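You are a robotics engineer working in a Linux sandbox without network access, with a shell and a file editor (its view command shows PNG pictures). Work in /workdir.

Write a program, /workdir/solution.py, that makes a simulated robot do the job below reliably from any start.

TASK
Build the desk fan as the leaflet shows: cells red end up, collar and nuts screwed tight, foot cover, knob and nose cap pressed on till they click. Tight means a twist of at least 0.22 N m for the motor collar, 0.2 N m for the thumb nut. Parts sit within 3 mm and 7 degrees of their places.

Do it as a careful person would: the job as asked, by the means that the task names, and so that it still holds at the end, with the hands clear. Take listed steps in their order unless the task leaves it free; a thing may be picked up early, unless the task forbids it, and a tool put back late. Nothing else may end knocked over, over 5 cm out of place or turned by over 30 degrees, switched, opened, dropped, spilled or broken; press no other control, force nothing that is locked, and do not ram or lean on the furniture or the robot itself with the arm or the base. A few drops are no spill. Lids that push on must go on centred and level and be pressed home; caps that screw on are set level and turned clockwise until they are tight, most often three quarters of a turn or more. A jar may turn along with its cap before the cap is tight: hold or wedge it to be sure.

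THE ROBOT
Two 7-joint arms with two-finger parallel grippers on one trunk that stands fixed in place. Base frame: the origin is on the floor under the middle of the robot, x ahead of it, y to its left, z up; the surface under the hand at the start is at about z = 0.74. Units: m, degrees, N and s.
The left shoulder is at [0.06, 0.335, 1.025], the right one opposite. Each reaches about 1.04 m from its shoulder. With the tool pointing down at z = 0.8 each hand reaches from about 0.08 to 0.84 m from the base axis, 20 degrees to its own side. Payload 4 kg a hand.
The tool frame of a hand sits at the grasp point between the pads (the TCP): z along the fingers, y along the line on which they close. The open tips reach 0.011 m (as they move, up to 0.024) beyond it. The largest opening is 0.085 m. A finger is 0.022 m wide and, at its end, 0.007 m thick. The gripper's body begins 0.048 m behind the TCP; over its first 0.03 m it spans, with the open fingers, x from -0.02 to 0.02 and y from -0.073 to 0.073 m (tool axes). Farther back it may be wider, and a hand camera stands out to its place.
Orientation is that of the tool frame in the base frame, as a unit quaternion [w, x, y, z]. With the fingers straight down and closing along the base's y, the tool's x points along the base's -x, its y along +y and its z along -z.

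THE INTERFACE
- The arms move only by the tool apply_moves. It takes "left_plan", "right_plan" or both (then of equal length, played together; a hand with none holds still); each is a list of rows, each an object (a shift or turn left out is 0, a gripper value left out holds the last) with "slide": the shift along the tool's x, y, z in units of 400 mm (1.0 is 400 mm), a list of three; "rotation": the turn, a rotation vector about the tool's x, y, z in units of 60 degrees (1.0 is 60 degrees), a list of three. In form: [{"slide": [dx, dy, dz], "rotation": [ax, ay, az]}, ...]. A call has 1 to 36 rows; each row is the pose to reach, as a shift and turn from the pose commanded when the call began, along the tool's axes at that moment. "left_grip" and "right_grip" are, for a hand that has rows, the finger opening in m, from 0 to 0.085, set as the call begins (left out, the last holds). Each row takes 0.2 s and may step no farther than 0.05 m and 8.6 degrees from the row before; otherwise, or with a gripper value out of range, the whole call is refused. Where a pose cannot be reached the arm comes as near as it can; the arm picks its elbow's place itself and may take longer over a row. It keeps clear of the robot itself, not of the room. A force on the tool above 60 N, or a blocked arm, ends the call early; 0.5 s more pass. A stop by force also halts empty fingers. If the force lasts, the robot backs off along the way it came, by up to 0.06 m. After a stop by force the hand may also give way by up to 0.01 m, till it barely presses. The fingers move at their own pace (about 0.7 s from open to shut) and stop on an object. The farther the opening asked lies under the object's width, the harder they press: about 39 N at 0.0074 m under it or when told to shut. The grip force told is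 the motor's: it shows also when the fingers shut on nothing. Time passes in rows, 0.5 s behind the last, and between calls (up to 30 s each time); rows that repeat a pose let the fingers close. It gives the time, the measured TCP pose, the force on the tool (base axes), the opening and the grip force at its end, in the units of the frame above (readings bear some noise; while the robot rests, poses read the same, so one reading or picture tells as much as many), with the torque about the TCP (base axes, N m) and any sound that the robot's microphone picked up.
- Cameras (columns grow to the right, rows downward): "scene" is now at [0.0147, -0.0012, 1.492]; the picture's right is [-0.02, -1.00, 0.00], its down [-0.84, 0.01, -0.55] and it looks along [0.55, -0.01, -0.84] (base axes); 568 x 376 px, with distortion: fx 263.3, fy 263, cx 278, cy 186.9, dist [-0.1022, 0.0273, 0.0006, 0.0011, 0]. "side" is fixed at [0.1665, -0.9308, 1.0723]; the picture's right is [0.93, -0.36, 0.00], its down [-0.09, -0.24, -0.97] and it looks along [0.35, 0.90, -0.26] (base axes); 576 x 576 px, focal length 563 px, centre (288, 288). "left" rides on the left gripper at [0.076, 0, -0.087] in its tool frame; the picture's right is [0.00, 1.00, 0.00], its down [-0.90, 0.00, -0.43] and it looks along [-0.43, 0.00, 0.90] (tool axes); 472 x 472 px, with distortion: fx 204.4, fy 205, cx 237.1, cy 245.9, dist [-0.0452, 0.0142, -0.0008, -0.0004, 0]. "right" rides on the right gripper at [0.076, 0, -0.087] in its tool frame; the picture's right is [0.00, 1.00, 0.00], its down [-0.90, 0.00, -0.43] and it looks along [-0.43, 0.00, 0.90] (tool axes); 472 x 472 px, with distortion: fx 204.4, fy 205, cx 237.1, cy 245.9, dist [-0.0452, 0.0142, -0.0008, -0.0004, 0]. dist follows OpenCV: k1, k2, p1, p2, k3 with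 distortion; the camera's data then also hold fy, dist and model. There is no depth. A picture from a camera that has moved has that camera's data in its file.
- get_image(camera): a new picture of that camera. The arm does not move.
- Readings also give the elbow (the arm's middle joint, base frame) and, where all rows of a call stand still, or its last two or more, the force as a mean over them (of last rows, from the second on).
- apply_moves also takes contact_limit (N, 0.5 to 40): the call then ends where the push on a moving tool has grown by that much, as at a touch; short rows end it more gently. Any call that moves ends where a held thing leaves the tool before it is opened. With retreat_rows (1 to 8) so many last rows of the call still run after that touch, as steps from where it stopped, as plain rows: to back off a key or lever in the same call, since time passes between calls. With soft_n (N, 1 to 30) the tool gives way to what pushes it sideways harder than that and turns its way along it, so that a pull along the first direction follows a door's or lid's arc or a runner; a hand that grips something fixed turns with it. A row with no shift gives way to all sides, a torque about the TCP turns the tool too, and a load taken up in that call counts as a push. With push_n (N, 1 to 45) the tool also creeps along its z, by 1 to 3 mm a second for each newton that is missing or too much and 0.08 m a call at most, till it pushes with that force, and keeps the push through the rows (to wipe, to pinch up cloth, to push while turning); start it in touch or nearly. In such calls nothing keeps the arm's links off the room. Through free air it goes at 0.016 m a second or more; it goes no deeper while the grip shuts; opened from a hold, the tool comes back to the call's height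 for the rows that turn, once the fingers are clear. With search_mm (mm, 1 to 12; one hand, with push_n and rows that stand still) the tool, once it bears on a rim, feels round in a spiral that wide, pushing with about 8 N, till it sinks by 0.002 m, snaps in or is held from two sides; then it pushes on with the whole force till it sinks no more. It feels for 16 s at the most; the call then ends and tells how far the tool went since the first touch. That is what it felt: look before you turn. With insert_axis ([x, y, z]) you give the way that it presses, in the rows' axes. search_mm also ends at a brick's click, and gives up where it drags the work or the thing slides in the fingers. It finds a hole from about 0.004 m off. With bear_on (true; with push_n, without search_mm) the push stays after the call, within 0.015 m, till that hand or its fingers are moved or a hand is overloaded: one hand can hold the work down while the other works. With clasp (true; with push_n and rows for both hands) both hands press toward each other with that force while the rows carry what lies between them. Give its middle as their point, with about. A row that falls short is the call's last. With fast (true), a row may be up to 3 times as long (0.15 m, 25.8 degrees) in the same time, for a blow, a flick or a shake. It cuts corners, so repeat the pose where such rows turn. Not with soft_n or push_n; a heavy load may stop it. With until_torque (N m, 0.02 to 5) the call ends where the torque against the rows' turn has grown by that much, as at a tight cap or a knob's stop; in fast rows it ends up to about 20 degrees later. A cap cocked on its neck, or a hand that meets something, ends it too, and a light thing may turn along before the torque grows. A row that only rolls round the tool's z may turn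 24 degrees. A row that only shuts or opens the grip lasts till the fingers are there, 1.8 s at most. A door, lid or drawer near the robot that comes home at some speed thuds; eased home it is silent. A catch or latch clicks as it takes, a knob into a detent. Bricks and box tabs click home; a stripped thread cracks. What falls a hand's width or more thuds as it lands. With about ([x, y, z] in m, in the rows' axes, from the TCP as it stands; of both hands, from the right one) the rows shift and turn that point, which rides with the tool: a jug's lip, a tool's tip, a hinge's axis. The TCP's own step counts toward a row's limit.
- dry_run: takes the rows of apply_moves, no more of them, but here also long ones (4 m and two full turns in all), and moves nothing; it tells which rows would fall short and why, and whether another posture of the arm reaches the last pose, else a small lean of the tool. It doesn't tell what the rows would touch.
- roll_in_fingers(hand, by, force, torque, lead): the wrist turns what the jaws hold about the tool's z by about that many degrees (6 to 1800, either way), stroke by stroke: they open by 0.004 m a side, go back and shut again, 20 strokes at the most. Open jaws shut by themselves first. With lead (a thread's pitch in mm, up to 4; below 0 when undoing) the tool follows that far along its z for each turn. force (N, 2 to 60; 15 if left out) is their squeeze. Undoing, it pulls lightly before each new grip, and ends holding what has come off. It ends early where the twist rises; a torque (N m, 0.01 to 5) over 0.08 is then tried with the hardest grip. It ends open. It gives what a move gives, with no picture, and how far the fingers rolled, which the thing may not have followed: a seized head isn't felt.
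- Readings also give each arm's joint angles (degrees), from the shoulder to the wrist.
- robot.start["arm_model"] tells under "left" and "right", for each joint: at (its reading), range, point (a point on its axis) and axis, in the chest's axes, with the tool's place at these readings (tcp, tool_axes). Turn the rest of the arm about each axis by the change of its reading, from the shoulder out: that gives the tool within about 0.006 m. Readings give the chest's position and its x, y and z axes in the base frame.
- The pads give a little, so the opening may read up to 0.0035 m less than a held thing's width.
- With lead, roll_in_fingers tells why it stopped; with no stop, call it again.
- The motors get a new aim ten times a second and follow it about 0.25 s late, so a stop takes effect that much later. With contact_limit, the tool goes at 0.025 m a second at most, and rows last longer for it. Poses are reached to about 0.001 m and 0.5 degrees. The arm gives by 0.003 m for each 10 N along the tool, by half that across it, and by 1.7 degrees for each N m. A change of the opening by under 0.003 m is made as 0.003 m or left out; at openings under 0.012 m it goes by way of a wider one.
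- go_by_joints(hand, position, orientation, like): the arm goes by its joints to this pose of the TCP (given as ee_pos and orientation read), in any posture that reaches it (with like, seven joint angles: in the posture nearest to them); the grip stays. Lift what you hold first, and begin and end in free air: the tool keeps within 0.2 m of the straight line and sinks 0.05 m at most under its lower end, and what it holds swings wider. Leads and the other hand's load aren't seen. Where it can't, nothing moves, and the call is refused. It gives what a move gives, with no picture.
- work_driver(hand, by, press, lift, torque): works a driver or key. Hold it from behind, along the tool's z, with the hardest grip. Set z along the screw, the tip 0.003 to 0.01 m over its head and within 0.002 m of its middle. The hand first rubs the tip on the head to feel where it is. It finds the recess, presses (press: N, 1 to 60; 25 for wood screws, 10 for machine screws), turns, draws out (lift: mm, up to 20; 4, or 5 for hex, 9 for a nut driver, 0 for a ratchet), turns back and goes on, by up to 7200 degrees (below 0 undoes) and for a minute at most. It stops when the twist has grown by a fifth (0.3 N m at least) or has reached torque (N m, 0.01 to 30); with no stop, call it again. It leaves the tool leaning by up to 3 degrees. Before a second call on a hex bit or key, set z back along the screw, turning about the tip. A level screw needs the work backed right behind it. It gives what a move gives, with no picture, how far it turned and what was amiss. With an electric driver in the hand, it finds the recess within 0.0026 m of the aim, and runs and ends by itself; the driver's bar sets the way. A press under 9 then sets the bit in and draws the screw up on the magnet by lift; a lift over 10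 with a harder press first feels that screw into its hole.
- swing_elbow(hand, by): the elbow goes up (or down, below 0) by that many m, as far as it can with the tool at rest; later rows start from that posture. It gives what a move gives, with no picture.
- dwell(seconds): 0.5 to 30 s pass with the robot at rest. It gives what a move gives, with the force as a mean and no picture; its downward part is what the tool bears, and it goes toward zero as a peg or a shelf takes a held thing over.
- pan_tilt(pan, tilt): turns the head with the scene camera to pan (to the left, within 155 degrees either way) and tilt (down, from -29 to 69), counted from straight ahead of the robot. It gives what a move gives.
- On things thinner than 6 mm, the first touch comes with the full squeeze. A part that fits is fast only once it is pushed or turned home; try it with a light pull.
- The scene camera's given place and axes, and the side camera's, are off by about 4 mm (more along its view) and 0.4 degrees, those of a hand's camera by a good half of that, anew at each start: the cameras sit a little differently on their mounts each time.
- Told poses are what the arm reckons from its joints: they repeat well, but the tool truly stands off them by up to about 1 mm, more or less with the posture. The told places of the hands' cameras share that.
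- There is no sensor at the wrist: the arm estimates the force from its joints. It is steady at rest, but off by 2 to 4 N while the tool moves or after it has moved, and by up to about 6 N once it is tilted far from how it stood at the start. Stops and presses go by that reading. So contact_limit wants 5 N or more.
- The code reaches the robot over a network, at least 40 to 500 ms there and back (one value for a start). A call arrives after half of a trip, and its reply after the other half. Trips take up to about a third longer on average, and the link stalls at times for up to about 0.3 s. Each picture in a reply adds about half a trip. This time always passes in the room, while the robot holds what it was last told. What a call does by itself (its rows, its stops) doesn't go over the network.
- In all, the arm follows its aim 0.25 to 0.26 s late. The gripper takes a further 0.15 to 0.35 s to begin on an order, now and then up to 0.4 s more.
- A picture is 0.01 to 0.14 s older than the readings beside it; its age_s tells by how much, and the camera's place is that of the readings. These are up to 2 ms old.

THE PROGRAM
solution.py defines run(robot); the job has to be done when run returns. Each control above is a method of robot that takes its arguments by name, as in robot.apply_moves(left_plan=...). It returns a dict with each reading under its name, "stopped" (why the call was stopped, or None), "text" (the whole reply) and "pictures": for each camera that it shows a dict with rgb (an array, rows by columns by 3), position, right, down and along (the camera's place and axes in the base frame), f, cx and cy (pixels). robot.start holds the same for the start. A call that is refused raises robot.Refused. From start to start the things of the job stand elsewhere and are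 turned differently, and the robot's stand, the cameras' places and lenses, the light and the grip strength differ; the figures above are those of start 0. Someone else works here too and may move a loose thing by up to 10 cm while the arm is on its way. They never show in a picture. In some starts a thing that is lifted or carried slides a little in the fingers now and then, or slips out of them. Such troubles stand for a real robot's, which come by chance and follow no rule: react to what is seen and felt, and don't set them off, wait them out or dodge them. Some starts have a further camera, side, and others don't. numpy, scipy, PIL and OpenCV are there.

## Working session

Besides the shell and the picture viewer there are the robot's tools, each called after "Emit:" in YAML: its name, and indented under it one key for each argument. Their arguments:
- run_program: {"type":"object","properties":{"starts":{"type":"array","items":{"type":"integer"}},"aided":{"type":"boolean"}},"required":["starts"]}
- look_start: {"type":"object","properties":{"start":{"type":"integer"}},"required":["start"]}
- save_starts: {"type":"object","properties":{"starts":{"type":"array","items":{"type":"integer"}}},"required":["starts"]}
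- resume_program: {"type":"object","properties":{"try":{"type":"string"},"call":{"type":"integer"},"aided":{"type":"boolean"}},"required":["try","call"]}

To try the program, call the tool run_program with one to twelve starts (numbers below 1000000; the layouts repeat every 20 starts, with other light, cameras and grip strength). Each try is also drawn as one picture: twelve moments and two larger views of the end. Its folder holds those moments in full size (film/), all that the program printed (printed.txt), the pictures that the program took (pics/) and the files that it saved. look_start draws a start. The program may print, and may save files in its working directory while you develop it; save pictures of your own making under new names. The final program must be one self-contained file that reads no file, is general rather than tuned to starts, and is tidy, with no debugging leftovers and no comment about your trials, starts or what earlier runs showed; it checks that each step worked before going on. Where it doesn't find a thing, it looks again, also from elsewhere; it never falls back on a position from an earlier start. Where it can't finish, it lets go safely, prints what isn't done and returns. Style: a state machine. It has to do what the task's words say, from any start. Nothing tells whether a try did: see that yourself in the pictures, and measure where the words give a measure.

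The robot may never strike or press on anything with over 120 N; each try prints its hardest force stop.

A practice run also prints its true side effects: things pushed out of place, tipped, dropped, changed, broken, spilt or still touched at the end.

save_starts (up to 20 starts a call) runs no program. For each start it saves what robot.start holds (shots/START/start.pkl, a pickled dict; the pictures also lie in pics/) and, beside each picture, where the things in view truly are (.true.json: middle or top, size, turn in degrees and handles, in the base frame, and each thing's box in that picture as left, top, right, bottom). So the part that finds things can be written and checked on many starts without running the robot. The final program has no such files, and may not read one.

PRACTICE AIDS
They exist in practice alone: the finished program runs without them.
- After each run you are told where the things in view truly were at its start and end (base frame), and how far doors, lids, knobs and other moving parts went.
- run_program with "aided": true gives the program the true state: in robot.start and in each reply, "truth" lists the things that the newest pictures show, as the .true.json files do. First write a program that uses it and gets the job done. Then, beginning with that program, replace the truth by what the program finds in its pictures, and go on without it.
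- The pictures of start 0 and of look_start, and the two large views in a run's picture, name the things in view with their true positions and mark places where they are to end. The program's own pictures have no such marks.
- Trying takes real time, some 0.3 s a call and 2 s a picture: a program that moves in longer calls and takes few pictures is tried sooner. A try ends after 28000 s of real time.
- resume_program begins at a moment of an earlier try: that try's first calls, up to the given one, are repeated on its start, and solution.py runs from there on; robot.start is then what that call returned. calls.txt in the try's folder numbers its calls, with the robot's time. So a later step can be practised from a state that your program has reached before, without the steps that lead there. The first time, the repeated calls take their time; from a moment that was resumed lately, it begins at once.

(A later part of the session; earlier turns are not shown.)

```bash
cd /workdir; cat src/e_arm.py src/f_plan.py
```

```text
# ---------------------------------------------------------------- an arm

SHOULDERS = {'left': np.array([0.06, 0.335, 1.025]), 'right': np.array([0.06, -0.335, 1.025])}
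UPPER_ARM, FOREARM, HAND = 0.4207, 0.3144, 0.3095
STRETCH = (0.29, 0.726)     # from the shoulder to the wrist
MOST_BEND, MOST_TWIST = 110, 140
ELBOW_UP = [0, 20, 0, 80, 0, 80, 0]
WIDE_OPEN = 0.085
TRAVEL_GAP = 14 * MM
ROW_TURN, MOST_ROWS = 8.4, 36
GIVE = 0.3 * MM     # for each newton along the tool
PUSH_STEP = 1.5 * MM


class Slipped(Exception):
    """The part has left the fingers."""


class Blocked(Exception):
    """A move through free air met something or fell short."""


def pointing(direction, yaw):
    """The tool's axes with the fingers along direction and the camera on the side of yaw."""
    return swing(-Z, direction) @ turn(Z, yaw) @ np.diag([1.0, -1, -1])


def raised(pose, height):
    return shifted(pose, height * Z)


class Arm:
    def __init__(self, robot, side, bench):
        self.robot, self.side, self.bench = robot, side, bench
        self.shoulder = SHOULDERS[side]
        self.home = frame(self.shoulder * (0, 1.55, 1) + 0.36 * X, pointing(-Z, 0))
        self.camera = Camera(robot.start['pictures'][side])
        self.reading = robot.start
        self.aim = self.pose    # the commanded pose, from which rows are counted
        self.load = None        # the held part's body, posed in the tool's frame
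        self.clicks = 0         # how many have been heard

    @property
    def pose(self):
        w, x, y, z = self.reading[self.side + '_orientation']
        return frame(self.reading[self.side + '_ee_pos'], Rotation.from_quat([x, y, z, w]).as_matrix())

    @property
    def width(self):
        return self.reading[self.side + '_grip_width']

    @property
    def force(self):
        return np.array(self.reading[self.side + '_contact_force'])

    @property
    def torque(self):
        return np.array(self.reading[self.side + '_torque'])

    @property
    def held(self):
        return Body(self.load.shape, self.pose @ self.load.pose)

    # ---- reach

    def to_wrist(self, pose):
        return pose[:3, 3] - HAND * pose[:3, 2] - self.shoulder

    def twist(self, pose):
        """About what the last joint reads in this pose."""
        return wrap(bearing(swing(pose[:3, 2], -Z) @ pose[:3, 0]) - bearing(self.to_wrist(pose)))

    def overreach(self, pose):
        """1 if the wrist would be too far out or bent too far, -1 if it would be too near, else 0."""
        offset = self.to_wrist(pose)
        length = norm(offset)
        if length < STRETCH[0] or offset[0] < 0.1:
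            return -1
        if length > STRETCH[1]:
            return 1
        dip = np.degrees(np.arccos((FOREARM ** 2 + length ** 2 - UPPER_ARM ** 2) / (2 * FOREARM * length)))
        return int(angle(turn(unit(np.cross(Z, offset)), dip) @ offset, pose[:3, 2]) > MOST_BEND)

    def strain(self, pose):
        """How awkward the pose is; infinite if it is out of reach."""
        twist = self.twist(pose)
        if abs(twist) > MOST_TWIST or self.overreach(pose):
            return np.inf
        stretch = max(0, norm(self.to_wrist(pose)) - 0.7)
        return (twist / 130) ** 2 + (angle(pose[:3, 2], -Z) / 35) ** 2 + (stretch / 0.04) ** 2

    def within_reach(self, pose, about):
        """The pose, leant about a point as far as it takes to reach it."""
        side = unit(np.cross(about - self.shoulder, Z))
        for _ in range(30):
            way = self.overreach(pose)
            if not way:
                break
            pose = turned(pose, turn(side, 2 * way), about)
        return pose

    # ---- moves

    def between(self, a, b, step, step_turn=ROW_TURN):
        """Poses from a to b; the hand turns the way round that its last joint allows."""
        yaws = [bearing(self.to_wrist(pose)) + self.twist(pose) for pose in (a, b)]
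        lean = turn_of(swing(a[:3, 2], b[:3, 2]))
        shift = b[:3, 3] - a[:3, 3]
        count = max(1, int(np.ceil(max(norm(shift) / step, (norm(lean) + abs(yaws[1] - yaws[0])) / step_turn) - 1e-6)))
        return [frame(a[:3, 3] + t * shift, pointing(turn(lean, t) @ a[:3, 2], yaws[0] + t * (yaws[1] - yaws[0])))
                for t in np.arange(1, count + 1) / count]

    def rows(self, poses):
        steps = [inverse(self.aim) @ pose for pose in poses]
        return [{'slide': (step[:3, 3] / 0.4).tolist(), 'rotation': (turn_of(step[:3, :3]) / 60).tolist()} for step in steps]

    def move(self, *goals, step=0.04, opening=None, rest=0, **stops):
        """Goes straight from goal to goal. Tells whether one of the stops asked for ended the move."""
        path = [pose for a, b in zip((self.aim, *goals), goals) for pose in self.between(a, b, step)]
        path += path[-1:] * rest
        options = stops if opening is None else {**stops, self.side + '_grip': float(np.clip(opening, 0, WIDE_OPEN))}
        for first in range(0, len(path), MOST_ROWS):
            poses = path[first:first + MOST_ROWS]
            self.reading = self.robot.apply_moves(**{self.side + '_plan': self.rows(poses)}, **options)
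            self.clicks += any(sound in str(self.reading.get('heard')) for sound in ('click', 'snap'))
            stopped = self.reading['stopped']
            astray = not stops and norm(poses[-1][:3, 3] - self.pose[:3, 3]) > 0.02
            self.aim = self.pose if stopped or astray else poses[-1]
            if self.load and opening is None and ('left the tool' in (stopped or '') or self.width < 2 * MM):
                raise Slipped
            if (stopped or astray) and not stops:
                raise Blocked(stopped or 'the arm fell short')
            if stopped:
                return True
        return False

    def grip(self, opening):
        self.move(self.aim, opening=opening)

    def approach(self, pose):
        """Goes to the pose in free air, and takes what the joints' friction left over into the next move."""
        self.move(pose, step=0.012, rest=2)
        self.aim = self.pose

    def feel(self, pose, force, step=4 * MM):
        """Goes toward the pose till it meets that force; tells whether it did."""
        return self.move(pose, step=step, rest=1, contact_limit=force)

    def feel_round(self):
        """Feels in a spiral for the hole under the held part; gives the pose that it ends in."""
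        self.move(self.aim, rest=1, push_n=8, search_mm=4, insert_axis=(-self.aim[2, :3]).tolist())
        pose = self.pose
        self.aim = raised(pose, -max(0, self.force[2]) * GIVE)
        self.move(pose, step=2 * MM)
        return pose

    def push(self, force):
        """Presses down step by step till something clicks or that force is reached, and eases off again."""
        clicks, most = self.clicks, self.force[2] + force
        for _ in range(int(force * 2 * GIVE / PUSH_STEP) + 4):
            self.feel(raised(self.aim, -PUSH_STEP), 25)
            if self.clicks > clicks or self.force[2] > most:
                break
        self.move(raised(self.aim, self.pose[2, 3] - self.aim[2, 3]), step=5 * MM, contact_limit=40)

    def wind(self, axis, degrees, pitch=0, wait=0, **options):
        """Turns about an upright axis, following a thread of that pitch, after so many rows at rest."""
        angles = [0] * wait + list(spaced(0, abs(degrees), ROW_TURN - 0.1)[1:] * np.sign(degrees))
        return self.move(*[raised(turned(self.aim, turn(Z, a), axis), pitch * a / 360) for a in angles], **options)

    def turned_since(self, pose, most):
        """By how much the hand has turned about the upright since it was in that pose; most is what was asked."""
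        return most / 2 + wrap(bearing(self.aim[:3, 1]) - bearing(pose[:3, 1]) - most / 2)

    def headroom(self, pose, skyline, opening):
        """How far the hand has to rise from this pose to pass over everything, with its load."""
        rise = skyline.rise(pose, hand_boxes(0, opening, TRAVEL_GAP))
        if self.load:
            rise = max(rise, skyline.rise(pose @ self.load.pose, solid_boxes(self.load.shape, TRAVEL_GAP)))
        return rise + TRAVEL_GAP

    def travel(self, goal, opening=None):
        """Goes to the goal up, over and down, as high as it takes to pass what stands between."""
        skyline, widest = self.bench.skyline(), max(self.width, opening or 0)
        step = 0.02 if self.load else 0.035
        self.aim = self.pose
        path = [self.aim, *self.between(self.aim, goal, step)]
        for _ in range(2):
            heights = maximum_filter1d([pose[2, 3] + self.headroom(pose, skyline, widest) for pose in path], 3)
            heights = np.maximum(heights, [pose[2, 3] for pose in path])
            heights = np.minimum(np.maximum.accumulate(heights), np.maximum.accumulate(heights[::-1])[::-1])
            path = [raised(pose, height - pose[2, 3]) for pose, height in zip(path, heights)]
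            path = [self.within_reach(pose, pose[:3, 3]) for pose in path]
        if opening is not None and path[0][2, 3] > self.aim[2, 3] + MM:
            self.move(path[0], step=step)
        self.move(*path, goal, step=1.3 * step, opening=opening, rest=2)
        self.aim = self.pose

    def unfold(self):
        """Goes home in the posture that the reach is reckoned for."""
        x, y, z, w = Rotation.from_matrix(self.home[:3, :3]).as_quat()
        self.reading = self.robot.go_by_joints(hand=self.side, position=self.home[:3, 3].tolist(),
                                               orientation=[w, x, y, z], like=ELBOW_UP)
        self.aim = self.pose

    def park(self):
        if norm(self.pose[:3, 3] - self.home[:3, 3]) > 0.02:
            self.travel(self.home)

    # ---- pictures

    def view(self):
        picture = self.robot.get_image(camera=self.side)['pictures'][self.side]
        return View(self.camera, picture, Body(hand_shape(self.width), self.pose))

    def look(self, target, distance, slope=0, side=0, twist=0):
        """A view of the target from slope degrees off the vertical, toward side, counted from the shoulder's side."""
        outward, skyline = bearing(target - self.shoulder), self.bench.skyline()
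        sight = turn(np.cross(heading(outward + side), Z), slope) @ -Z
        axes = pointing(unit(sight - Z + 0.25 * heading(outward + twist)), outward + twist)
        for distance in distance + np.arange(0, 0.2, 0.01):
            pose = self.within_reach(frame(target - distance * sight - axes @ CAMERA, axes), target)
            if self.headroom(pose, skyline, WIDE_OPEN) <= 0:
                break
        self.travel(pose, WIDE_OPEN)
        return self.view()


# ---------------------------------------------------------------- planning a grasp

SLANTS = (0, 8, 15, 22, 30, 37, 45, 53, 60, 75, 90, 105, 120, 127, 135, 143, 150, 165, 180)
MOST_LEAN = 62
PLAYS = (14 * MM, 7 * MM)       # by how much the fingers are wider than the part on their way in
TIGHT, ROOMY, UNDER = 1.5 * MM, 6 * MM, 1.2 * MM    # gaps beside and under the fingers
LIFT = 0.05
LEAST_STROKE = 40


@dataclass
class Stance:
    pose: np.ndarray    # the part's
    opening: float
    fall: float         # the part is let go this far over the pose
    cost: float


@dataclass
class Plan:
    arm: Arm
    grip: Grip
    hold: np.ndarray    # the tool's pose in the part's frame
    start: Stance
    goal: Stance
    seat: int           # None if the part is only put down
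    cost: float
    in_place: bool = False  # the part is in its seat already, but not yet fast


def holds(kind, seating):
    """Each grip with the tool's pose in the part's frame, and what that costs; a slanted pad takes it near its corner."""
    for grip, slant in itertools.product(kind.grips, sorted({*SLANTS, *np.negative(SLANTS[:-1])}, key=abs)):
        if seating and (not grip.fits or abs(slant) > MOST_LEAN):
            continue
        depths = spaced(*grip.depth, max(1.5 * MM, np.ptp(grip.depth) / 4))[::-1]
        for closing, depth in itertools.product([Y] if grip.across is None else [grip.across, -grip.across], depths):
            along = turn(closing, slant) @ (X if abs(closing[2]) == 1 else -Z)
            axes = np.column_stack([np.cross(closing, along), closing, along])
            aside = 5 * MM * np.clip(axes[2, 0] / 0.3, -1, 1) * (abs(slant) < 45 and abs(closing[2]) < 1)
            hold = frame(grip.centre + axes @ (aside, 0, depth - fingertip(grip.width)), axes)
            yield grip, hold, 0.8 * ((grip.depth[1] - depth) / np.ptp(grip.depth)) ** 2


def crowding(tool, grip, opening, skyline, beside):
    """How far the hand would have to rise for its fingers to close, with that gap beside them."""
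    return skyline.rise(tool, hand_boxes(grip.width, opening, beside)) + UNDER


def best_stance(arm, kind, grip, hold, choices, skyline, rise, most_fall, most_cost):
    """Of the part's poses with their costs, the one in which the arm best has it in this hold."""
    ranked = []
    for pose, cost in choices:
        tool = pose @ hold
        if angle(tool[:3, 2], -Z) <= MOST_LEAN and abs(tool[2, 1]) < 0.3 and arm.strain(tool) < np.inf:
            ranked.append((cost + arm.strain(raised(tool, rise)) + 4 * abs(tool[2, 1]), pose))
    best = None
    for (cost, pose), play in itertools.product(sorted(ranked, key=lambda choice: choice[0]), PLAYS):
        if cost >= most_cost:
            break
        tool, opening = pose @ hold, min(grip.width + play, WIDE_OPEN)
        if crowding(tool, grip, opening, Skyline(apply(pose, kind.shape.cloud)), TIGHT) > 0:
            continue
        fall = max(0, crowding(tool, grip, opening, skyline, TIGHT))
        if fall <= most_fall:
            cost += fall / 0.01 + 0.3 * PLAYS.index(play) + (crowding(tool, grip, opening, skyline, ROOMY) > fall + MM)
            if cost < most_cost:
                best, most_cost = Stance(pose, opening, fall, cost), cost
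    return best


def stroke_range(arm, tool, axis, grip, opening, skyline, step):
    """How far the hand can turn about an upright axis: clockwise and counterclockwise, in degrees."""
    limits = []
    for way in (-step, step):
        free = 0
        while abs(free) < 2 * MOST_TWIST:
            pose = turned(tool, turn(Z, free + way), axis)
            if arm.strain(pose) == np.inf or crowding(pose, grip, opening, skyline, TIGHT) > 0:
                break
            free += way
        limits.append(free)
    return limits


def goal_stance(arm, kind, grip, hold, goals, skyline, seating, most_cost=np.inf):
    """The best stance at one of the goals; a part that only slides into its seat may be let go a little over it."""
    rise = kind.entry + 0.025 if seating else LIFT
    most_fall = np.clip(kind.entry - 6 * MM, 0, 12 * MM) * (seating and kind.joint == 'slide')
    goal = best_stance(arm, kind, grip, hold, goals, skyline, rise, most_fall, most_cost)
    if goal and seating and kind.joint == 'screw':
        span = np.ptp(stroke_range(arm, goal.pose @ hold, goal.pose[:3, 3], grip, goal.opening, skyline, 4))
        if span < LEAST_STROKE:
            return None
        goal.cost += 200 / span - 0.7
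    return goal


def best_plan(arm, bench, part, goals, seat=None):
    """The cheapest way for the arm to take the part to one of the goals, which come with their costs."""
    kind, skyline, best = part.kind, bench.skyline(part), None
    starts = [(pose, 0) for pose in likenesses(kind, part.pose)]
    for grip, hold, cost in holds(kind, seat is not None):
        left = (best.cost if best else np.inf) - cost
        start = best_stance(arm, kind, grip, hold, starts, skyline, LIFT, 0, left)
        goal = start and goal_stance(arm, kind, grip, hold, goals, skyline, seat is not None, left - start.cost)
        if goal and start.cost + goal.cost < left:
            best = Plan(arm, grip, hold, start, goal, seat, cost + start.cost + goal.cost)
    return best


def seat_goals(bench, kind, seat):
    return [(pose, 0) for pose in likenesses(kind, bench.seat(kind, seat))]


def rest_goals(arm, bench, part, up, near):
    """Poses on free spots with this direction of the part up, best those with its top toward the arm."""
    kind, tip = part.kind, swing(up, Z)
    corners = (kind.shape.corners - kind.shape.middle) @ tip.T
    goals = []
    for spot, cost in bench.free_spots(part, norm(corners[:, :2]).max(), near):
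        for yaw in range(0, 360, 15):
            axes = turn(Z, yaw) @ tip
            pose = frame(spot - corners[:, 2].min() * Z - axes @ kind.shape.middle, axes)
            goals.append((pose, cost + 1 + axes[:2, 2] @ unit((spot - arm.shoulder)[:2])))
    return goals


def ways_up(kind, pose):
    """The directions that the part may be put down with up, in the order that brings it upright soonest."""
    up = pose[2, :3]
    if kind.reversible or kind.symmetry == 90:
        return [Z]
    if kind.symmetry == 180:
        return [Z, Y, -Y] if up[2] < 0.7 and abs(up[1]) < 0.7 else [Z]
    return [Z, X, -X, Y, -Y] if up[2] < -0.3 else [Z]
```

```bash
cd /workdir; cat src/g_machine.py src/z_dev.py
```

```text
# ---------------------------------------------------------------- the state machine

MOST_TRIES = 14
HOVER = 14 * MM
TOUCH, GRIPPED_PRESS, FINGERTIP_PRESS = 6, 22, 46   # N
TIGHT_TWIST = 0.25                                  # N m
TEST_TURN = 15


class GiveUp(Exception):
    """The job cannot be taken any farther."""


class Job:
    """Each state is a method that returns the next state."""

    def __init__(self, robot):
        self.robot, self.bench = robot, Bench()
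        self.arms = [Arm(robot, side, self.bench) for side in SHOULDERS]
        self.arm, self.part, self.plan = self.arms[0], None, None
        self.views = []         # of the part, since it was last moved
        self.load_support = 0   # how clearly the held part's edges showed when it was taken

    def work(self):
        state = self.survey
        while state:
            try:
                state = state()
            except Slipped:
                state = self.dropped
            except (Blocked, self.robot.Refused) as reason:
                print('Blocked:', reason)
                self.count_try()
                state = self.back_off

    def count_try(self):
        if self.part is None:
            raise GiveUp('the arms cannot look round the bench')
        self.part.tries += 1
        if self.part.tries > MOST_TRIES:
            raise GiveUp(f'the {self.part.kind.name} does not go into its place')

    def use(self, arm):
        if arm is not self.arm:
            self.arm.park()
        self.arm = arm
        return arm

    def arms_for(self, point):
        """The arms, the one on the point's side of the jig first."""
        return self.arms if point[1] > self.bench.jig.pose[1, 3] + 0.08 else self.arms[::-1]

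    # ---- finding things

    def survey(self):
        bench = self.bench
        for arm in self.arms:
            arm.unfold()
        for pan, tilt in ((-8, 48), (-20, 55), (5, 42)):
            self.robot.pan_tilt(pan=pan, tilt=tilt)
            picture = self.robot.get_image(camera='scene')['pictures']['scene']
            if bench.find_fixtures(View(Camera(picture), picture)):
                break
        else:
            raise GiveUp('the jig and the tray are not to be seen')
        views = []
        for arm, side in zip(self.arms, (1, -1)):
            self.calibrate(self.use(arm))
            views.append([arm.look(bench.base.pose[:3, 3] + (x, side * y, 0), 0.25) for x in (0.07, -0.13) for y in (0.22, 0.38)])
        left, right = views
        outline = Body(TRAY_OUTLINE, bench.tray.pose)
        bench.tray.pose = fit([outline], right, [bench.base], (8, 8, FIXED, FIXED, FIXED, 3), (8, 6, 4, 3)) @ outline.pose
        middle, tray = bench.base.pose[:2, 3], bench.tray.pose[:2, 3]
        for kind in (DRUM, GUARD, ROTOR, COVER):
            bench.take_stock(kind, left, middle + (-0.3, 0.08), middle + (0.36, 0.56))
        for kind in (CELL, SWITCH, MOTOR, COLLAR, KNOB, BUSH, NUT, CAP):
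            bench.take_stock(kind, right, tray - 0.18, tray + 0.18)
        bench.outline = cv2.convexHull(bench.cloud(*bench.fixtures)[:, :2].astype(np.float32))[:, 0]
        return self.choose

    def calibrate(self, arm):
        """Learns how the arm's camera sits, from views of the base from all round."""
        bench = self.bench
        for distance in (0.19, 0.23, 0.16):
            middle = bench.base.pose[:3, 3] + (-0.025, 0, 0.02)
            views = [arm.look(middle, distance, *stand) for stand in ((0, 0, 0), (35, 0, 0), (25, 70, 80), (25, -70, -80))]
            views[0].learn_table(bench.base.pose[:3, 3])
            if arm is self.arms[0]:
                bench.fit_jig(views)
            if bench.fit_mount(arm.camera, views):
                return
        raise GiveUp('the base is not to be made out in the jig')

    def choose(self):
        """Takes up the next part of the leaflet."""
        waiting = [part for part in self.bench.parts if part.seat is None]
        if not waiting:
            return None
        self.part = min((part for part in waiting if part.kind is waiting[0].kind), key=lambda part: part.pose is None)
        return self.look

    def look(self):
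        """Looks at the part from close by."""
        bench, part = self.bench, self.part
        self.count_try()
        if part.last_seen is None:
            return self.search
        target = part.last_seen
        arm = self.use(self.arms_for(target)[0])
        stands = [(35, 0), (0, 0)]
        if part.disturbed:
            stands = [(35, 110), (35, -110)] + stands
        elif part.pose is not None and abs(part.pose[2, 2]) < 0.5:
            stands[0] = 45, wrap(2 * (bearing(part.pose[:3, 2]) - bearing(target - arm.shoulder))) / 2
        self.views = [arm.look(target, 0.13 + 0.6 * part.shape.radius, *stand) for stand in stands]
        if not bench.locate(part, self.views):
            return self.search
        if norm(part.middle - target) > 0.03:
            return self.look
        part.disturbed = False
        bench.check_neighbours(part, self.views)
        return self.make_plan

    def search(self):
        """Looks for a lost part round where it was, and then all over the bench."""
        bench, part = self.bench, self.part
        part.disturbed, middle = True, bench.base.pose[:3, 3]
        spots = [middle + (x, y, 0) for x in (-0.17, -0.02, 0.12) for y in np.arange(-0.48, 0.5, 0.16)]
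        likeliest = part.last_seen
        if likeliest is None:
            likeliest = bench.tray.middle if part.shape.radius < 0.05 else middle + 0.3 * Y
        for spot in sorted(spots, key=lambda spot: norm(spot - likeliest)):
            arm = self.use(self.arms_for(spot)[0])
            views = [arm.look(spot, 0.22, slope) for slope in (0, 25)]
            found = bench.search(part, views, spot[:2] - NEARBY, spot[:2] + NEARBY)
            if found:
                part.place(found[0].pose)
                return self.look
        raise GiveUp(f'the {part.kind.name} is not to be found')

    # ---- moving a part

    def destinations(self, arm, body, seat):
        """Where the arm may take the part, the best first: the seat or None, and the poses with their costs."""
        bench, part = self.bench, self.part
        if seat is not None:
            yield seat, seat_goals(bench, part.kind, seat)
        for up in ways_up(part.kind, body.pose):
            near = body.middle if up @ body.pose[2, :3] < 0.99 else bench.base.pose[:3, 3] - 0.1 * X
            yield None, rest_goals(arm, bench, part, up, near)

    def make_plan(self):
        """Plans to take the part to its seat, or else to put it down in a better way."""
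        bench, part, arms = self.bench, self.part, self.arms_for(self.part.middle)
        seat, height = bench.seat_under(part)
        if seat is not None and height < PLACED and (part.fast or part.kind.joint == 'slide'):
            return self.done(seat)
        in_place, part.fast = seat is not None, False
        seat = seat if in_place else bench.free_seats(part.kind)[0]
        for choices in zip(*[self.destinations(arm, part, seat) for arm in arms]):
            for arm, (number, goals) in zip(arms, choices):
                self.plan = best_plan(arm, bench, part, goals, number)
                if self.plan and (number is not None or not in_place):
                    self.plan.in_place = in_place
                    return self.pick
        print(f'The {part.kind.name} seems to lie where the fingers cannot take it.')
        part.disturbed, part.tries = True, part.tries + 3
        return self.look

    def pick(self):
        """Makes sure from just over the part that it is still there, and takes it."""
        bench, part, plan = self.bench, self.part, self.plan
        arm, part.pose = self.use(plan.arm), plan.start.pose
        tool = part.pose @ plan.hold
        over = Skyline(apply(part.pose, part.shape.cloud)).rise(tool, hand_boxes(0, plan.start.opening, 0))
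        arm.travel(arm.within_reach(raised(tool, over + 6 * MM), tool[:3, 3]), plan.start.opening)
        if not bench.still_there(part, arm.view(), self.views):
            return self.look
        part.disturbed = True
        if arm.feel(part.pose @ plan.hold, 8, step=5 * MM):
            return self.back_off
        arm.grip(0)
        if not -4 * MM < arm.width - plan.grip.width < 2.5 * MM:
            arm.grip(plan.start.opening)
            return self.back_off
        pose = inverse(arm.pose) @ part.pose
        arm.load, part.pose = Body(part.shape, shifted(pose, -apply(pose, plan.grip.centre) * Y)), None
        part.disturbed, self.load_support = False, self.fit_load(arm.view())
        if plan.in_place:
            return self.fasten()
        arm.move(raised(arm.aim, 0.02), step=0.01)
        return self.carry

    def fit_load(self, view):
        """Fits the held part's place between the fingers a little better; tells how clearly its edges show there."""
        arm, axes = self.arm, turn(Z, bearing(self.arm.pose[:3, 1]) - 90)
        moved = fit([arm.held], [view], [], (1, 0.6, 0.1, 0.3, 0.3, 1), axes=axes)
        arm.load.pose = inverse(arm.pose) @ moved @ arm.held.pose
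        return edge_support([arm.held], [view], [])[0]

    def load_has_slid(self, view):
        """Follows the held part in the fingers. One that is held off its middle can swing as well as slide."""
        arm, held = self.arm, self.arm.held
        pinch = apply(held.pose, self.plan.grip.centre)
        slide = fit_slide(held, arm.pose[:3, 2], view, self.bench.bodies())
        arm.load.pose = shifted(arm.load.pose, slide * Z)
        support, before = self.fit_load(view), self.load_support
        self.load_support = support
        if support < 0.7 * before and norm(held.middle - pinch) > 12 * MM:
            swung = fit_swing(held, arm.pose, pinch, view)
            if edge_support([swung], [view], [])[0] > max(0.3, 1.4 * support):
                arm.load.pose = inverse(arm.pose) @ swung.pose
                self.load_support = self.fit_load(view)
                return True
        return slide > 0

    def goal_tool(self):
        """The tool's pose with the part at its goal."""
        plan, goal = self.plan, self.plan.goal.pose
        if plan.seat is not None:
            goal = nearest_likeness(self.part.kind, self.bench.seat(self.part.kind, plan.seat), goal)
        return goal @ inverse(self.arm.load.pose)

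    def carry(self):
        """Takes the part to just over its goal, and looks how it and its seat stand."""
        arm, seating = self.arm, self.plan.seat is not None
        arm.travel(raised(self.goal_tool(), self.part.kind.entry * seating + HOVER))
        view = arm.view()
        if self.load_has_slid(view):
            print(f'The {self.part.kind.name} has slid in the fingers.')
            self.count_try()
            return self.new_goal
        if not seating:
            return self.put_down
        self.bench.fit_base([view], arm.held)
        return self.insert

    def new_goal(self):
        """Finds a goal for the part as it is held now."""
        arm, plan, skyline = self.arm, self.plan, self.bench.skyline()
        plan.hold = inverse(arm.load.pose)
        for seat, goals in self.destinations(arm, arm.held, plan.seat):
            goal = goal_stance(arm, self.part.kind, plan.grip, plan.hold, goals, skyline, seat is not None)
            if goal:
                plan.goal, plan.seat = goal, seat
                return self.carry
        self.lay_aside()
        return self.look

    def let_go(self, opening):
        arm, pose = self.arm, self.arm.held.pose
        arm.load = None
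        self.part.place(pose)
        arm.grip(opening)

    def put_down(self):
        self.arm.feel(raised(self.goal_tool(), -3 * MM), TOUCH)
        self.let_go(self.plan.goal.opening)
        self.part.place(self.plan.goal.pose)
        return self.look

    def lay_aside(self):
        """Lowers the held part on to the nearest free spot, whichever way up it is, and lets go."""
        arm, held = self.arm, self.arm.held
        spots = self.bench.free_spots(self.part, held.shape.radius + 0.01, held.middle)
        pose = shifted(arm.pose, (spots[0][0] - held.middle) * (1 - Z)) if spots else arm.pose
        pose = raised(pose, arm.headroom(pose, self.bench.skyline(), arm.width))
        arm.travel(arm.within_reach(pose, pose[:3, 3]))
        arm.feel(raised(arm.aim, -0.1), TOUCH)
        self.part.disturbed = True
        self.let_go(arm.width + PLAYS[0])

    def dropped(self):
        arm, part = self.arm, self.part
        print(f'The {part.kind.name} has slipped out of the fingers.')
        part.last_seen = np.append(arm.held.middle[:2], self.bench.table + 0.02)
        part.pose, part.disturbed, arm.load = None, True, None
        return self.back_off

    def back_off(self):
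        """Draws the hand back up. With the part still in it, it is tried again, or now and then taken anew."""
        arm = self.arm
        arm.aim = arm.pose
        arm.move(arm.within_reach(raised(arm.pose, 0.03), arm.pose[:3, 3]), step=0.01)
        if not arm.load:
            return self.look
        if self.part.tries % 3:
            return self.carry
        self.plan.seat = None
        return self.new_goal

    # ---- fitting a part

    def gap(self):
        """How far the held part is over its seat."""
        return self.arm.pose[2, 3] - self.goal_tool()[2, 3]

    def insert(self):
        """Lowers the part into its seat, feeling round for it if it meets a rim."""
        arm, kind, tool, fall = self.arm, self.part.kind, self.goal_tool(), self.plan.goal.fall
        arm.approach(raised(tool, kind.entry + 4 * MM))
        arm.clicks, depth = 0, tool[2, 3] + (fall or -2 * MM)
        caught = max(fall, kind.catch) + 2.5 * MM
        for rounds_left in (2, 1, 0):
            if not arm.feel(raised(tool, depth - tool[2, 3]), TOUCH) or self.gap() < caught:
                return self.fasten()
            if rounds_left:
                tool = arm.feel_round()
                caught = max(caught, min(kind.entry - 4 * MM, 9 * MM))
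        self.count_try()
        return self.back_off

    def fasten(self):
        return {'slide': self.release, 'click': self.press, 'screw': self.screw}[self.part.kind.joint]

    def press(self):
        """Presses the part home in the fingers."""
        arm = self.arm
        if not arm.clicks:
            arm.push(GRIPPED_PRESS)
        self.part.fast, arm.clicks = arm.clicks > 0, 0
        self.let_go(self.plan.goal.opening)
        return self.check if self.part.fast else self.press_with_tips

    def press_with_tips(self):
        """Presses harder than the pads hold: with the fingertips on the part's top, either side of its middle."""
        arm, part = self.arm, self.part
        seat = self.bench.seat(part.kind, self.plan.seat)
        top, opening = apply(seat, np.ptp(part.shape.corners[:, 2]) * Z), 0.3 * self.plan.grip.width
        axes = swing(arm.pose[:3, 2], -Z) @ arm.pose[:3, :3]
        tool = arm.within_reach(frame(top + fingertip(opening) * Z, axes), top)
        arm.travel(raised(tool, part.kind.catch + HOVER))
        arm.move(arm.aim, opening=opening, rest=4)
        arm.feel(raised(tool, -3 * MM), TOUCH)
        arm.push(FINGERTIP_PRESS)
        part.fast, arm.clicks = arm.clicks > 0, 0
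        return self.check

    def screw(self):
        """Turns the part clockwise, stroke by stroke, till it is tight."""
        arm, part, grip = self.arm, self.part, self.plan.grip
        axis, opening = arm.held.pose[:3, 3], grip.width + PLAYS[-1]
        lowest = raised(arm.aim, -self.gap())
        clockwise, back = stroke_range(arm, lowest, axis, grip, opening, self.bench.skyline(), 4)
        end, at, total = clockwise + TEST_TURN, 0, 0
        while not part.fast and total < 360 * (part.kind.catch + 4 * MM) / part.kind.pitch:
            if at < end + TEST_TURN:
                load, arm.load = arm.load, None
                arm.wind(axis, back - at, wait=4, opening=opening)
                arm.grip(0)
                arm.load, at = load, back
            before = arm.aim
            stopped = arm.wind(axis, end - at, part.kind.pitch * (self.gap() > 0), until_torque=0.5)
            done = arm.turned_since(before, end - at)
            if stopped or arm.torque[2] > TIGHT_TWIST / 2:
                part.fast, done = self.twist(axis) > TIGHT_TWIST, done - TEST_TURN
            at, total = at + done, total - done
        return self.release

    def twist(self, axis):
        """The mean twist against a few short turns more."""
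        twists = []
        for _ in range(5):
            self.arm.wind(axis, -TEST_TURN / 5, rest=1)
            twists.append(self.arm.torque[2])
        return np.mean(twists)

    def release(self):
        self.let_go(self.plan.goal.opening)
        return self.check

    def check(self):
        """Looks whether the part is in its seat."""
        arm, bench, part = self.arm, self.bench, self.part
        part.place(nearest_likeness(part.kind, bench.seat(part.kind, self.plan.seat), part.pose))
        self.views = [arm.look(part.middle, 0.12 + 0.6 * part.shape.radius, *stand) for stand in ((10, 0), (40, 30))]
        sighting = bench.sighting(part, part.pose, self.views, LEANING)
        part.disturbed = sighting.merit < 0.12 or norm(apply(sighting.pose, part.shape.middle) - part.middle) > PLACED
        if part.disturbed or not (part.fast or part.kind.joint == 'slide'):
            return self.look
        return self.done(self.plan.seat)

    def done(self, seat):
        part = self.part
        part.seat, part.pose = seat, nearest_likeness(part.kind, self.bench.seat(part.kind, seat), part.pose)
        print(f'The {part.kind.name} is in its place.')
        return self.choose

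    # ---- the end

    def finish(self):
        """Puts down what is held, takes the hands clear and says what is left to do."""
        for step in [self.lay_aside] * bool(self.arm.load) + [arm.park for arm in self.arms]:
            try:
                step()
            except (Slipped, Blocked, self.robot.Refused):
                self.arm.load = None
        left = [part.kind.name for part in self.bench.parts if part.seat is None]
        print('Not done: ' + ', '.join(left) if left else 'The fan is built.')


def run(robot):
    job = Job(robot)
    try:
        job.work()
    except GiveUp as reason:
        print('Giving up:', reason)
    job.finish()


# ================= DEV =================
import time as _time, pickle as _pickle, traceback as _tb, builtins as _b
np.set_printoptions(suppress=True, linewidth=200, precision=2)
_T0 = _time.time(); _RESUME = None; _LOG = None; _J = None
def _log(*a):
    global _LOG
    if _LOG is None: _LOG = open('log.txt', 'w')
    _b.print(*a, file=_LOG, flush=True)
def print(*a): _log('>>', *a); (_b.print(*a) if 'in its place' not in str(a[0]) else None)
def _pp(T): return 'None' if T is None else f'{(T[:3,3]*1e3).round(1)} t{angle(T[:3,2],Z):.1f} y{bearing(T[:3,0]):.0f}'
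_NAMES = {'motor':'desk fan motor','cell':'blue cell','rotor':'white fan rotor','drum':'fan drum','bush':'orange bush'}
class _Robot:
    def __init__(s, r): s._r = r; s.start = r.start; s.Refused = r.Refused; s.n = 0; s.truth = r.start.get('truth') or []; s.t = 0
    def __getattr__(s, name):
        f = getattr(s._r, name)
        def g(**kw):
            s.n += 1; r = f(**kw); s.t = r.get('time_s', s.t)
            if name == 'get_image': s.truth = r.get('truth') or []
            h = 'left' if 'left_plan' in kw else 'right'
            opts = {k: (round(v, 4) if isinstance(v, float) else v) for k, v in kw.items() if not k.endswith('plan') and k != 'insert_axis'}
            if name == 'apply_moves' and opts.get('contact_limit') in (25, 40) and not r['stopped']: _PUSH.append(f"{r[h + '_ee_pos'][2]*1e3:.1f}/{r[h + '_contact_force'][2]:.0f}{r.get('heard') or ''}")
            elif name == 'apply_moves' and (r['stopped'] or r.get('heard') or set(opts) - {h + '_grip', 'until_torque'}):
                _log(f'      #{s.n}', len(kw[h + '_plan']), opts, (np.array(r[h + '_ee_pos']) * 1e3).round(1), 'w', r[h + '_grip_width'], 'F', r[h + '_contact_force'], 'T', r[h + '_torque'], r.get('heard') or '', (r['stopped'] or '').replace(' (right hand)','').replace(' (left hand)','').split(';')[0][11:130], *[x for x in r['text'].split('\n') if 'search_mm' in opts and ':' not in x[:22]])
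            return r
        return g
def _truth(kind, point):
    c = [t for t in _J.robot.truth if t['name'] == _NAMES.get(kind.name, kind.name)]
    if not c: return ''
    t = min(c, key=lambda t: norm(np.array(t['centre']) - point))
    return f"TRUTH d={((point - t['centre'])*1e3).round(1)} tilt {t['tilt']} yaw {t['yaw']} z {t['foot_top_z']}"
def _s(x): return f'{_pp(x.pose)} c{x.colour:.2f} e{x.edges:.2f} n{x.count} h{x.hole} m{x.merit:.2f}'
def _wrap(cls, name, after):
    f = getattr(cls, name)
    def g(self, *a, **k):
        t = _time.time(); r = f(self, *a, **k); after(self, r, _time.time() - t, *a, **k); return r
    g.__name__ = name; setattr(cls, name, g)
def _dump(tag, obj):
    with open(f'{tag}_{_J.robot.n}.pkl', 'wb') as f: _pickle.dump(obj, f)
def _benchstate(b):
    return dict(base=b.base.pose, jig=b.jig.pose, tray=b.tray.pose, fixtures=[x.pose for x in b.fixtures], outline=b.outline, parts=[(p.pose, p.seat, p.last_seen, p.disturbed, p.tries) for p in b.parts],
                cams={a.side: (a.camera.mount_error, a.camera.table_tone) for a in _J.arms}, views=_VIEWS, part=b.parts.index(_J.part) if _J.part else None,
                load=_J.arm.load.pose if _J.arm.load else None, tool=_J.arm.pose, side=_J.arm.side)
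_VIEWS = []; _STATES = []
_wrap(Arm, 'view', lambda s, r, t: _VIEWS.append((_J.robot.n, s.side, s.pose, s.width)))
_wrap(Bench, 'search', lambda s, r, t, p, v, *a, **k: _log(f'   search {p.kind.name} {t:.1f}s:', ' | '.join(_s(x) for x in r[:5])))
_wrap(Bench, 'locate', lambda s, r, t, p, v: _log(f'   locate {p.kind.name}', r and _s(s.sighting(p, p.pose, v)), r and _truth(p.kind, p.middle)))
_wrap(Bench, 'still_there', lambda s, r, t, p, v, e: _log('   still', r, _s(s.sighting(p, p.pose, [v])), _truth(p.kind, p.middle)))
_wrap(Bench, 'fit_base', lambda s, r, t, v, *a, **k: _log('   base', (s.base.pose[:3, 3] * 1e3).round(1), round(bearing(s.base.pose[:3, 0]), 2), np.round(edge_support(s.assembly(), v, [s.jig, *a]), 2)))
_wrap(Bench, 'fit_mount', lambda s, r, t, c, v: _log(f'   mount {t:.1f}s', (s.base.pose[:3, 3] * 1e3).round(1), round(bearing(s.base.pose[:3, 0]), 2), np.round(edge_support([s.base], v, [s.jig]), 2), (c.mount_error[:3, 3] * 1e3).round(1), turn_of(c.mount_error[:3, :3]), c.table_tone))
def _load(s, r, t, v, *a): _log('   load', (apply(s.arm.load.pose, s.plan.grip.centre) * 1e3).round(1), turn_of((s.arm.load.pose @ s.plan.hold)[:3, :3]).round(1), 'w', s.arm.width, np.round(edge_support([s.arm.held], [v], []), 2), _truth(s.part.kind, s.arm.held.middle))
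_wrap(Job, 'fit_load', _load)
_wrap(Job, 'load_has_slid', lambda s, r, t, v: (r or t > 0.5) and (_log(f'   slid? {r} {t:.1f}s'), _load(s, r, t, v)))
_wrap(Job, 'twist', lambda s, r, t, a: _log(f'   twist {r:.2f} gap {s.gap()*1e3:.1f}'))
_wrap(Arm, 'push', lambda s, r, t, f: _log(f'   push {f}: clicks {s.clicks}', _PUSH[:], _PUSH.clear() or ''))
_PUSH = []
def _plan(s, r, t):
    p = s.plan
    if r.__name__ in ('look', 'choose'): return _log(f'   plan {t:.1f}s none')
    a = p.arm
    _log(f'   plan {t:.1f}s {a.side} seat {p.seat} cost {p.cost:.1f} w{p.grip.width*1e3:.0f} tip {(apply(p.hold, fingertip(p.grip.width)*Z)*1e3).round(1)}', *[f'| lean {angle((x.pose@p.hold)[:3,2],-Z):.0f} tw {a.twist(x.pose@p.hold):.0f} op {x.opening*1e3:.0f} fall {x.fall*1e3:.1f} c {x.cost:.1f} {_pp(x.pose)}' for x in (p.start, p.goal)])
_wrap(Job, 'make_plan', _plan); _wrap(Job, 'new_goal', _plan)
def _check(s, r, t):
    p = s.part; x = s.bench.sighting(p, p.pose, s.views, LEANING)
    _log('   check', _s(x), 'off', ((apply(x.pose, p.shape.middle) - p.middle) * 1e3).round(1), _truth(p.kind, p.middle))
_wrap(Job, 'check', _check)
def _state(name):
    f = getattr(Job, name)
    def g(self):
        _log(f'{name.upper()} {self.part.kind.name if self.part else ""} #{self.robot.n} t={self.robot.t:.0f} r={_time.time()-_T0:.0f}', f'gap {self.gap()*1e3:.1f}' if self.arm.load and name in ('release', 'press', 'screw', 'back_off') else '')
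        if self.bench.outline is not None: _STATES.append((name, self.robot.n, {**_benchstate(self.bench), 'views': len(_VIEWS)}))
        if name in ('look', 'dropped') and self.bench.outline is not None: _pickle.dump((_VIEWS, _STATES, _benchstate(self.bench)), open('states.pkl', 'wb'))
        return f(self)
    g.__name__ = name; setattr(Job, name, g)
for _n in 'survey look search make_plan pick carry put_down dropped back_off insert press press_with_tips new_goal screw release check'.split(): _state(_n)
def run(robot):
    global _J
    t = _time.time(); rb = _Robot(robot)
    if _RESUME: rb.start = {**robot.start, 'pictures': {s: {**p, 'rgb': np.zeros((472, 472, 3), np.uint8)} for s, p in _RESUME['pics'].items()}}; rb.n = _RESUME['n']
    _J = job = Job(rb)
    if _RESUME:
        st, b = _RESUME['st'], job.bench
        b.base.pose, b.jig.pose, b.tray.pose, b.outline = st['base'], st['jig'], st['tray'], st['outline']
        b.fixtures = [Body(CELL_HOLDER if i else LEAFLET, p) for i, p in enumerate(st['fixtures'])]
        for p, x in zip(b.parts, st['parts']): p.pose, p.seat, p.last_seen, p.disturbed, p.tries = x; p.tries = 0
        for a in job.arms: a.camera.mount_error, a.camera.table_tone = st['cams'][a.side]
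        job.arm = job.arms[st['side'] == 'right']; job.part = b.parts[st['part']]; job.survey = job.look
        for p in b.parts:
            if p.seat is not None: p.pose = p.pose @ frame((0, 0, b.seat(p.kind, p.seat)[2, 3] - p.pose[2, 3]))
    try:
        try: job.work()
        except GiveUp as reason: print('Giving up:', reason)
        job.finish()
    except Exception: print(_tb.format_exc()[-900:])
    _pickle.dump((_VIEWS, _STATES, _benchstate(job.bench)), open('states.pkl', 'wb')); print(f'real {_time.time()-t:.0f}s')
```

```bash
cd /workdir; cat lib.py ed.py res.py ov.py; ls runs; ls runs/017_start2 | head -20
```

```text
import glob,json,time,sys,pickle
exec(''.join(open(f).read() for f in sorted(glob.glob('/workdir/src/[a-g]_*.py'))))
import dev
np.set_printoptions(suppress=True,linewidth=170,precision=2)
def mkview(cam,f,w=0.085):
    p=dev.loadcam(f); v=View(cam,p)
    Rm=np.array([[0,1,0],[-0.902,0,-0.4317],[-0.4317,0,0.902]]).T
    v.fingers=Body(hand_shape(w),v.told@inverse(frame(CAMERA,Rm))); return v
def draw(v,bodies,k=1,others=None,col=(255,0,255),im=None):
    im=cv2.resize(v.rgb.astype(np.uint8),None,fx=k,fy=k,interpolation=cv2.INTER_CUBIC) if im is None else im
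    for b in bodies:
        if b.pose is None: continue
        eye=apply(inverse(b.pose),v.eye); L=[]
        for s in b.shape.solids:
            e=s.edges
            if not any(x.edges for x in b.shape.solids): s.edges='tb'
            L+=s.outline(eye); s.edges=e
            
        P=apply(b.pose,np.vstack(L)[:,:3]); P=P[v.shows(P,[x for x in (others or bodies) if x.pose is not None])]
        for u in (v.project(P)+.5)*k-.5: im[int(round(u[1])),int(round(u[0]))]=col
    return im
def pp(T): return f'{(T[:3,3]*1e3).round(1)} t{angle(T[:3,2],Z):.0f} y{bearing(T[:3,0]):.0f}'
class Run:
    def __init__(s,name):
        s.d=glob.glob(f'/workdir/runs/{name}*')[0] if not name.count('_') else f'/workdir/runs/{name}'
        s.V,s.S,s.end=pickle.load(open(s.d+'/states.pkl','rb')); s.cams={}
        for side in ('left','right'):
            c=Camera(dev.loadcam(glob.glob(f'{s.d}/pics/*_{side}.png')[0])); c.mount_error,c.table_tone=s.end['cams'][side]; s.cams[side]=c
    def view(s,n):
        n,side,tool,w=[v for v in s.V if v[0]==n][0]
        k=[v[0] for v in s.V if v[1]==side].index(n); fs=sorted(glob.glob(f'{s.d}/pics/*_{side}.png'),key=lambda f:int(f.split('/')[-1].split('_')[0])); fs=fs[len(fs)-sum(v[1]==side for v in s.V):]
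        v=View(s.cams[side],dev.loadcam(fs[k]),Body(hand_shape(w),tool)); v.n=n; return v
    def views(s,lo,hi): return [s.view(v[0]) for v in s.V if lo<=v[0]<=hi]
    def bench(s,n=None):
        st=s.end if n is None else [x[2] for x in s.S if x[1]>=n][0]; b=Bench(); s.st=st
        b.base.pose,b.jig.pose,b.tray.pose,b.outline=st['base'],st['jig'],st['tray'],st['outline']
        b.fixtures=[Body(CELL_HOLDER if i else LEAFLET,p) for i,p in enumerate(st['fixtures'])]
        for p,x in zip(b.parts,st['parts']): p.pose,p.seat,p.last_seen,p.disturbed,p.tries=x
        b.part=b.parts[st['part']] if st['part'] is not None else None
        b.held=Body(b.part.shape,st['tool']@st['load']) if st['load'] is not None else None
        return b
def ss(x): return f'{pp(x.pose)} c{x.colour:.2f} e{x.edges:.2f} n{x.count} h{x.hole} m{x.merit:.2f}'
def crop(v,bodies,at,r,size=300,others=None,raw=False):
    u=v.project(at)[0]; h=r*204/norm(at-v.eye); k=max(1,round(size/2/h)); im=draw(v,[] if raw else bodies,k,others)
    im=cv2.getRectSubPix(im,(int(2*h*k),)*2,tuple((u+.5)*k-.5)); im=cv2.resize(im,(size,size),interpolation=cv2.INTER_LINEAR); cv2.putText(im,str(getattr(v,'n','')),(3,15),0,0.5,(255,255,0),1); return im
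class FakeRobot:
    def __init__(s,run):
        s.start={'pictures':{k:dev.loadcam(glob.glob(f'{run.d}/pics/*_{k}.png')[0]) for k in('left','right')}}
        for k in('left','right'): s.start[k+'_orientation']=[0,0,1,0]; s.start[k+'_ee_pos']=[.4,0,1]; s.start[k+'_grip_width']=.085
    class Refused(Exception): pass
def sub(f,a,b,n=1):
    import glob
    f=glob.glob(f'/workdir/src/{f}_*.py')[0] if len(f)==1 else f
    s=open(f).read(); assert a in s,(f,a[:60]); open(f,'w').write(s.replace(a,b,n))
def cut(f,a,b,new):
    import glob
    f=glob.glob(f'/workdir/src/{f}_*.py')[0] if len(f)==1 else f
    s=open(f).read(); i=s.index(a); j=s.index(b,i+1) if b else len(s); open(f,'w').write(s[:i]+new+s[j:])
# res.py RUN call [extra.py]: solution.py that resumes at the LOOK state that began at this call
import sys,glob,pickle,base64,json,subprocess
d='runs/'+sys.argv[1]; V,S,end=pickle.load(open(d+'/states.pkl','rb')); n=int(sys.argv[2])
st=[x for x in S if x[1]==n and x[0]=='look'][0][2]
pics={s:json.load(open(glob.glob(f'{d}/pics/*_{s}.json')[0])) if glob.glob(f'{d}/pics/*_{s}.json') else json.load(open(glob.glob(f"runs/*_{sys.argv[1].split('_')[1]}/pics/000_{s}.json")[0])) for s in ('left','right')}
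open('/tmp/res.py','w').write(f"import base64\n_RESUME=_pickle.loads(base64.b64decode({base64.b64encode(pickle.dumps(dict(st=st,n=n,pics=pics)))!r}))\n")
subprocess.run(['sh','mk.sh','/tmp/res.py',*sys.argv[3:]])
# ov.py RUN lo hi [state_n] [radius]: overlay of the model on the views
exec(open('lib.py').read())
r=Run(sys.argv[1]); lo,hi=int(sys.argv[2]),int(sys.argv[3]); b=r.bench(int(sys.argv[4]) if len(sys.argv)>4 and sys.argv[4]!='-' else hi)
B=b.bodies()+([b.held] if b.held else [])
if len(sys.argv)>5:
    at=b.held.middle if b.held else b.part.last_seen
    ims=[crop(v,B,at,float(sys.argv[5]),380,raw=raw) for raw in (1,0) for v in r.views(lo,hi)]; dev.save('v/a.png',dev.mosaic(ims,max(2,len(ims)//2)))
else:
    ims=[draw(v,B)[:400] for v in r.views(lo,hi)]
    for i,v in zip(ims,r.views(lo,hi)): cv2.putText(i,str(v.n),(3,15),0,0.5,(255,255,0),1)
    dev.save('v/a.png',dev.mosaic(ims,4))
002_start0
003_start0
004_start0
005_start0
006_start0
007_start1
007_start12
007_start2
007_start4
007_start5
007_start7
007_start8
007_start9
008_start1
008_start2
008_start5
008_start7
008_start8
008_start9
009_start0
010_start0
010_start1
010_start5
011_start0
012_start0
013_start0
014_start0
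014_start1
015_start0
016_start0
017_start1
017_start10
017_start2
017_start3
017_start4
017_start5
017_start6
017_start7
calls.txt
film
film.png
log.txt
pics
printed.txt
solution.py
states.pkl
```

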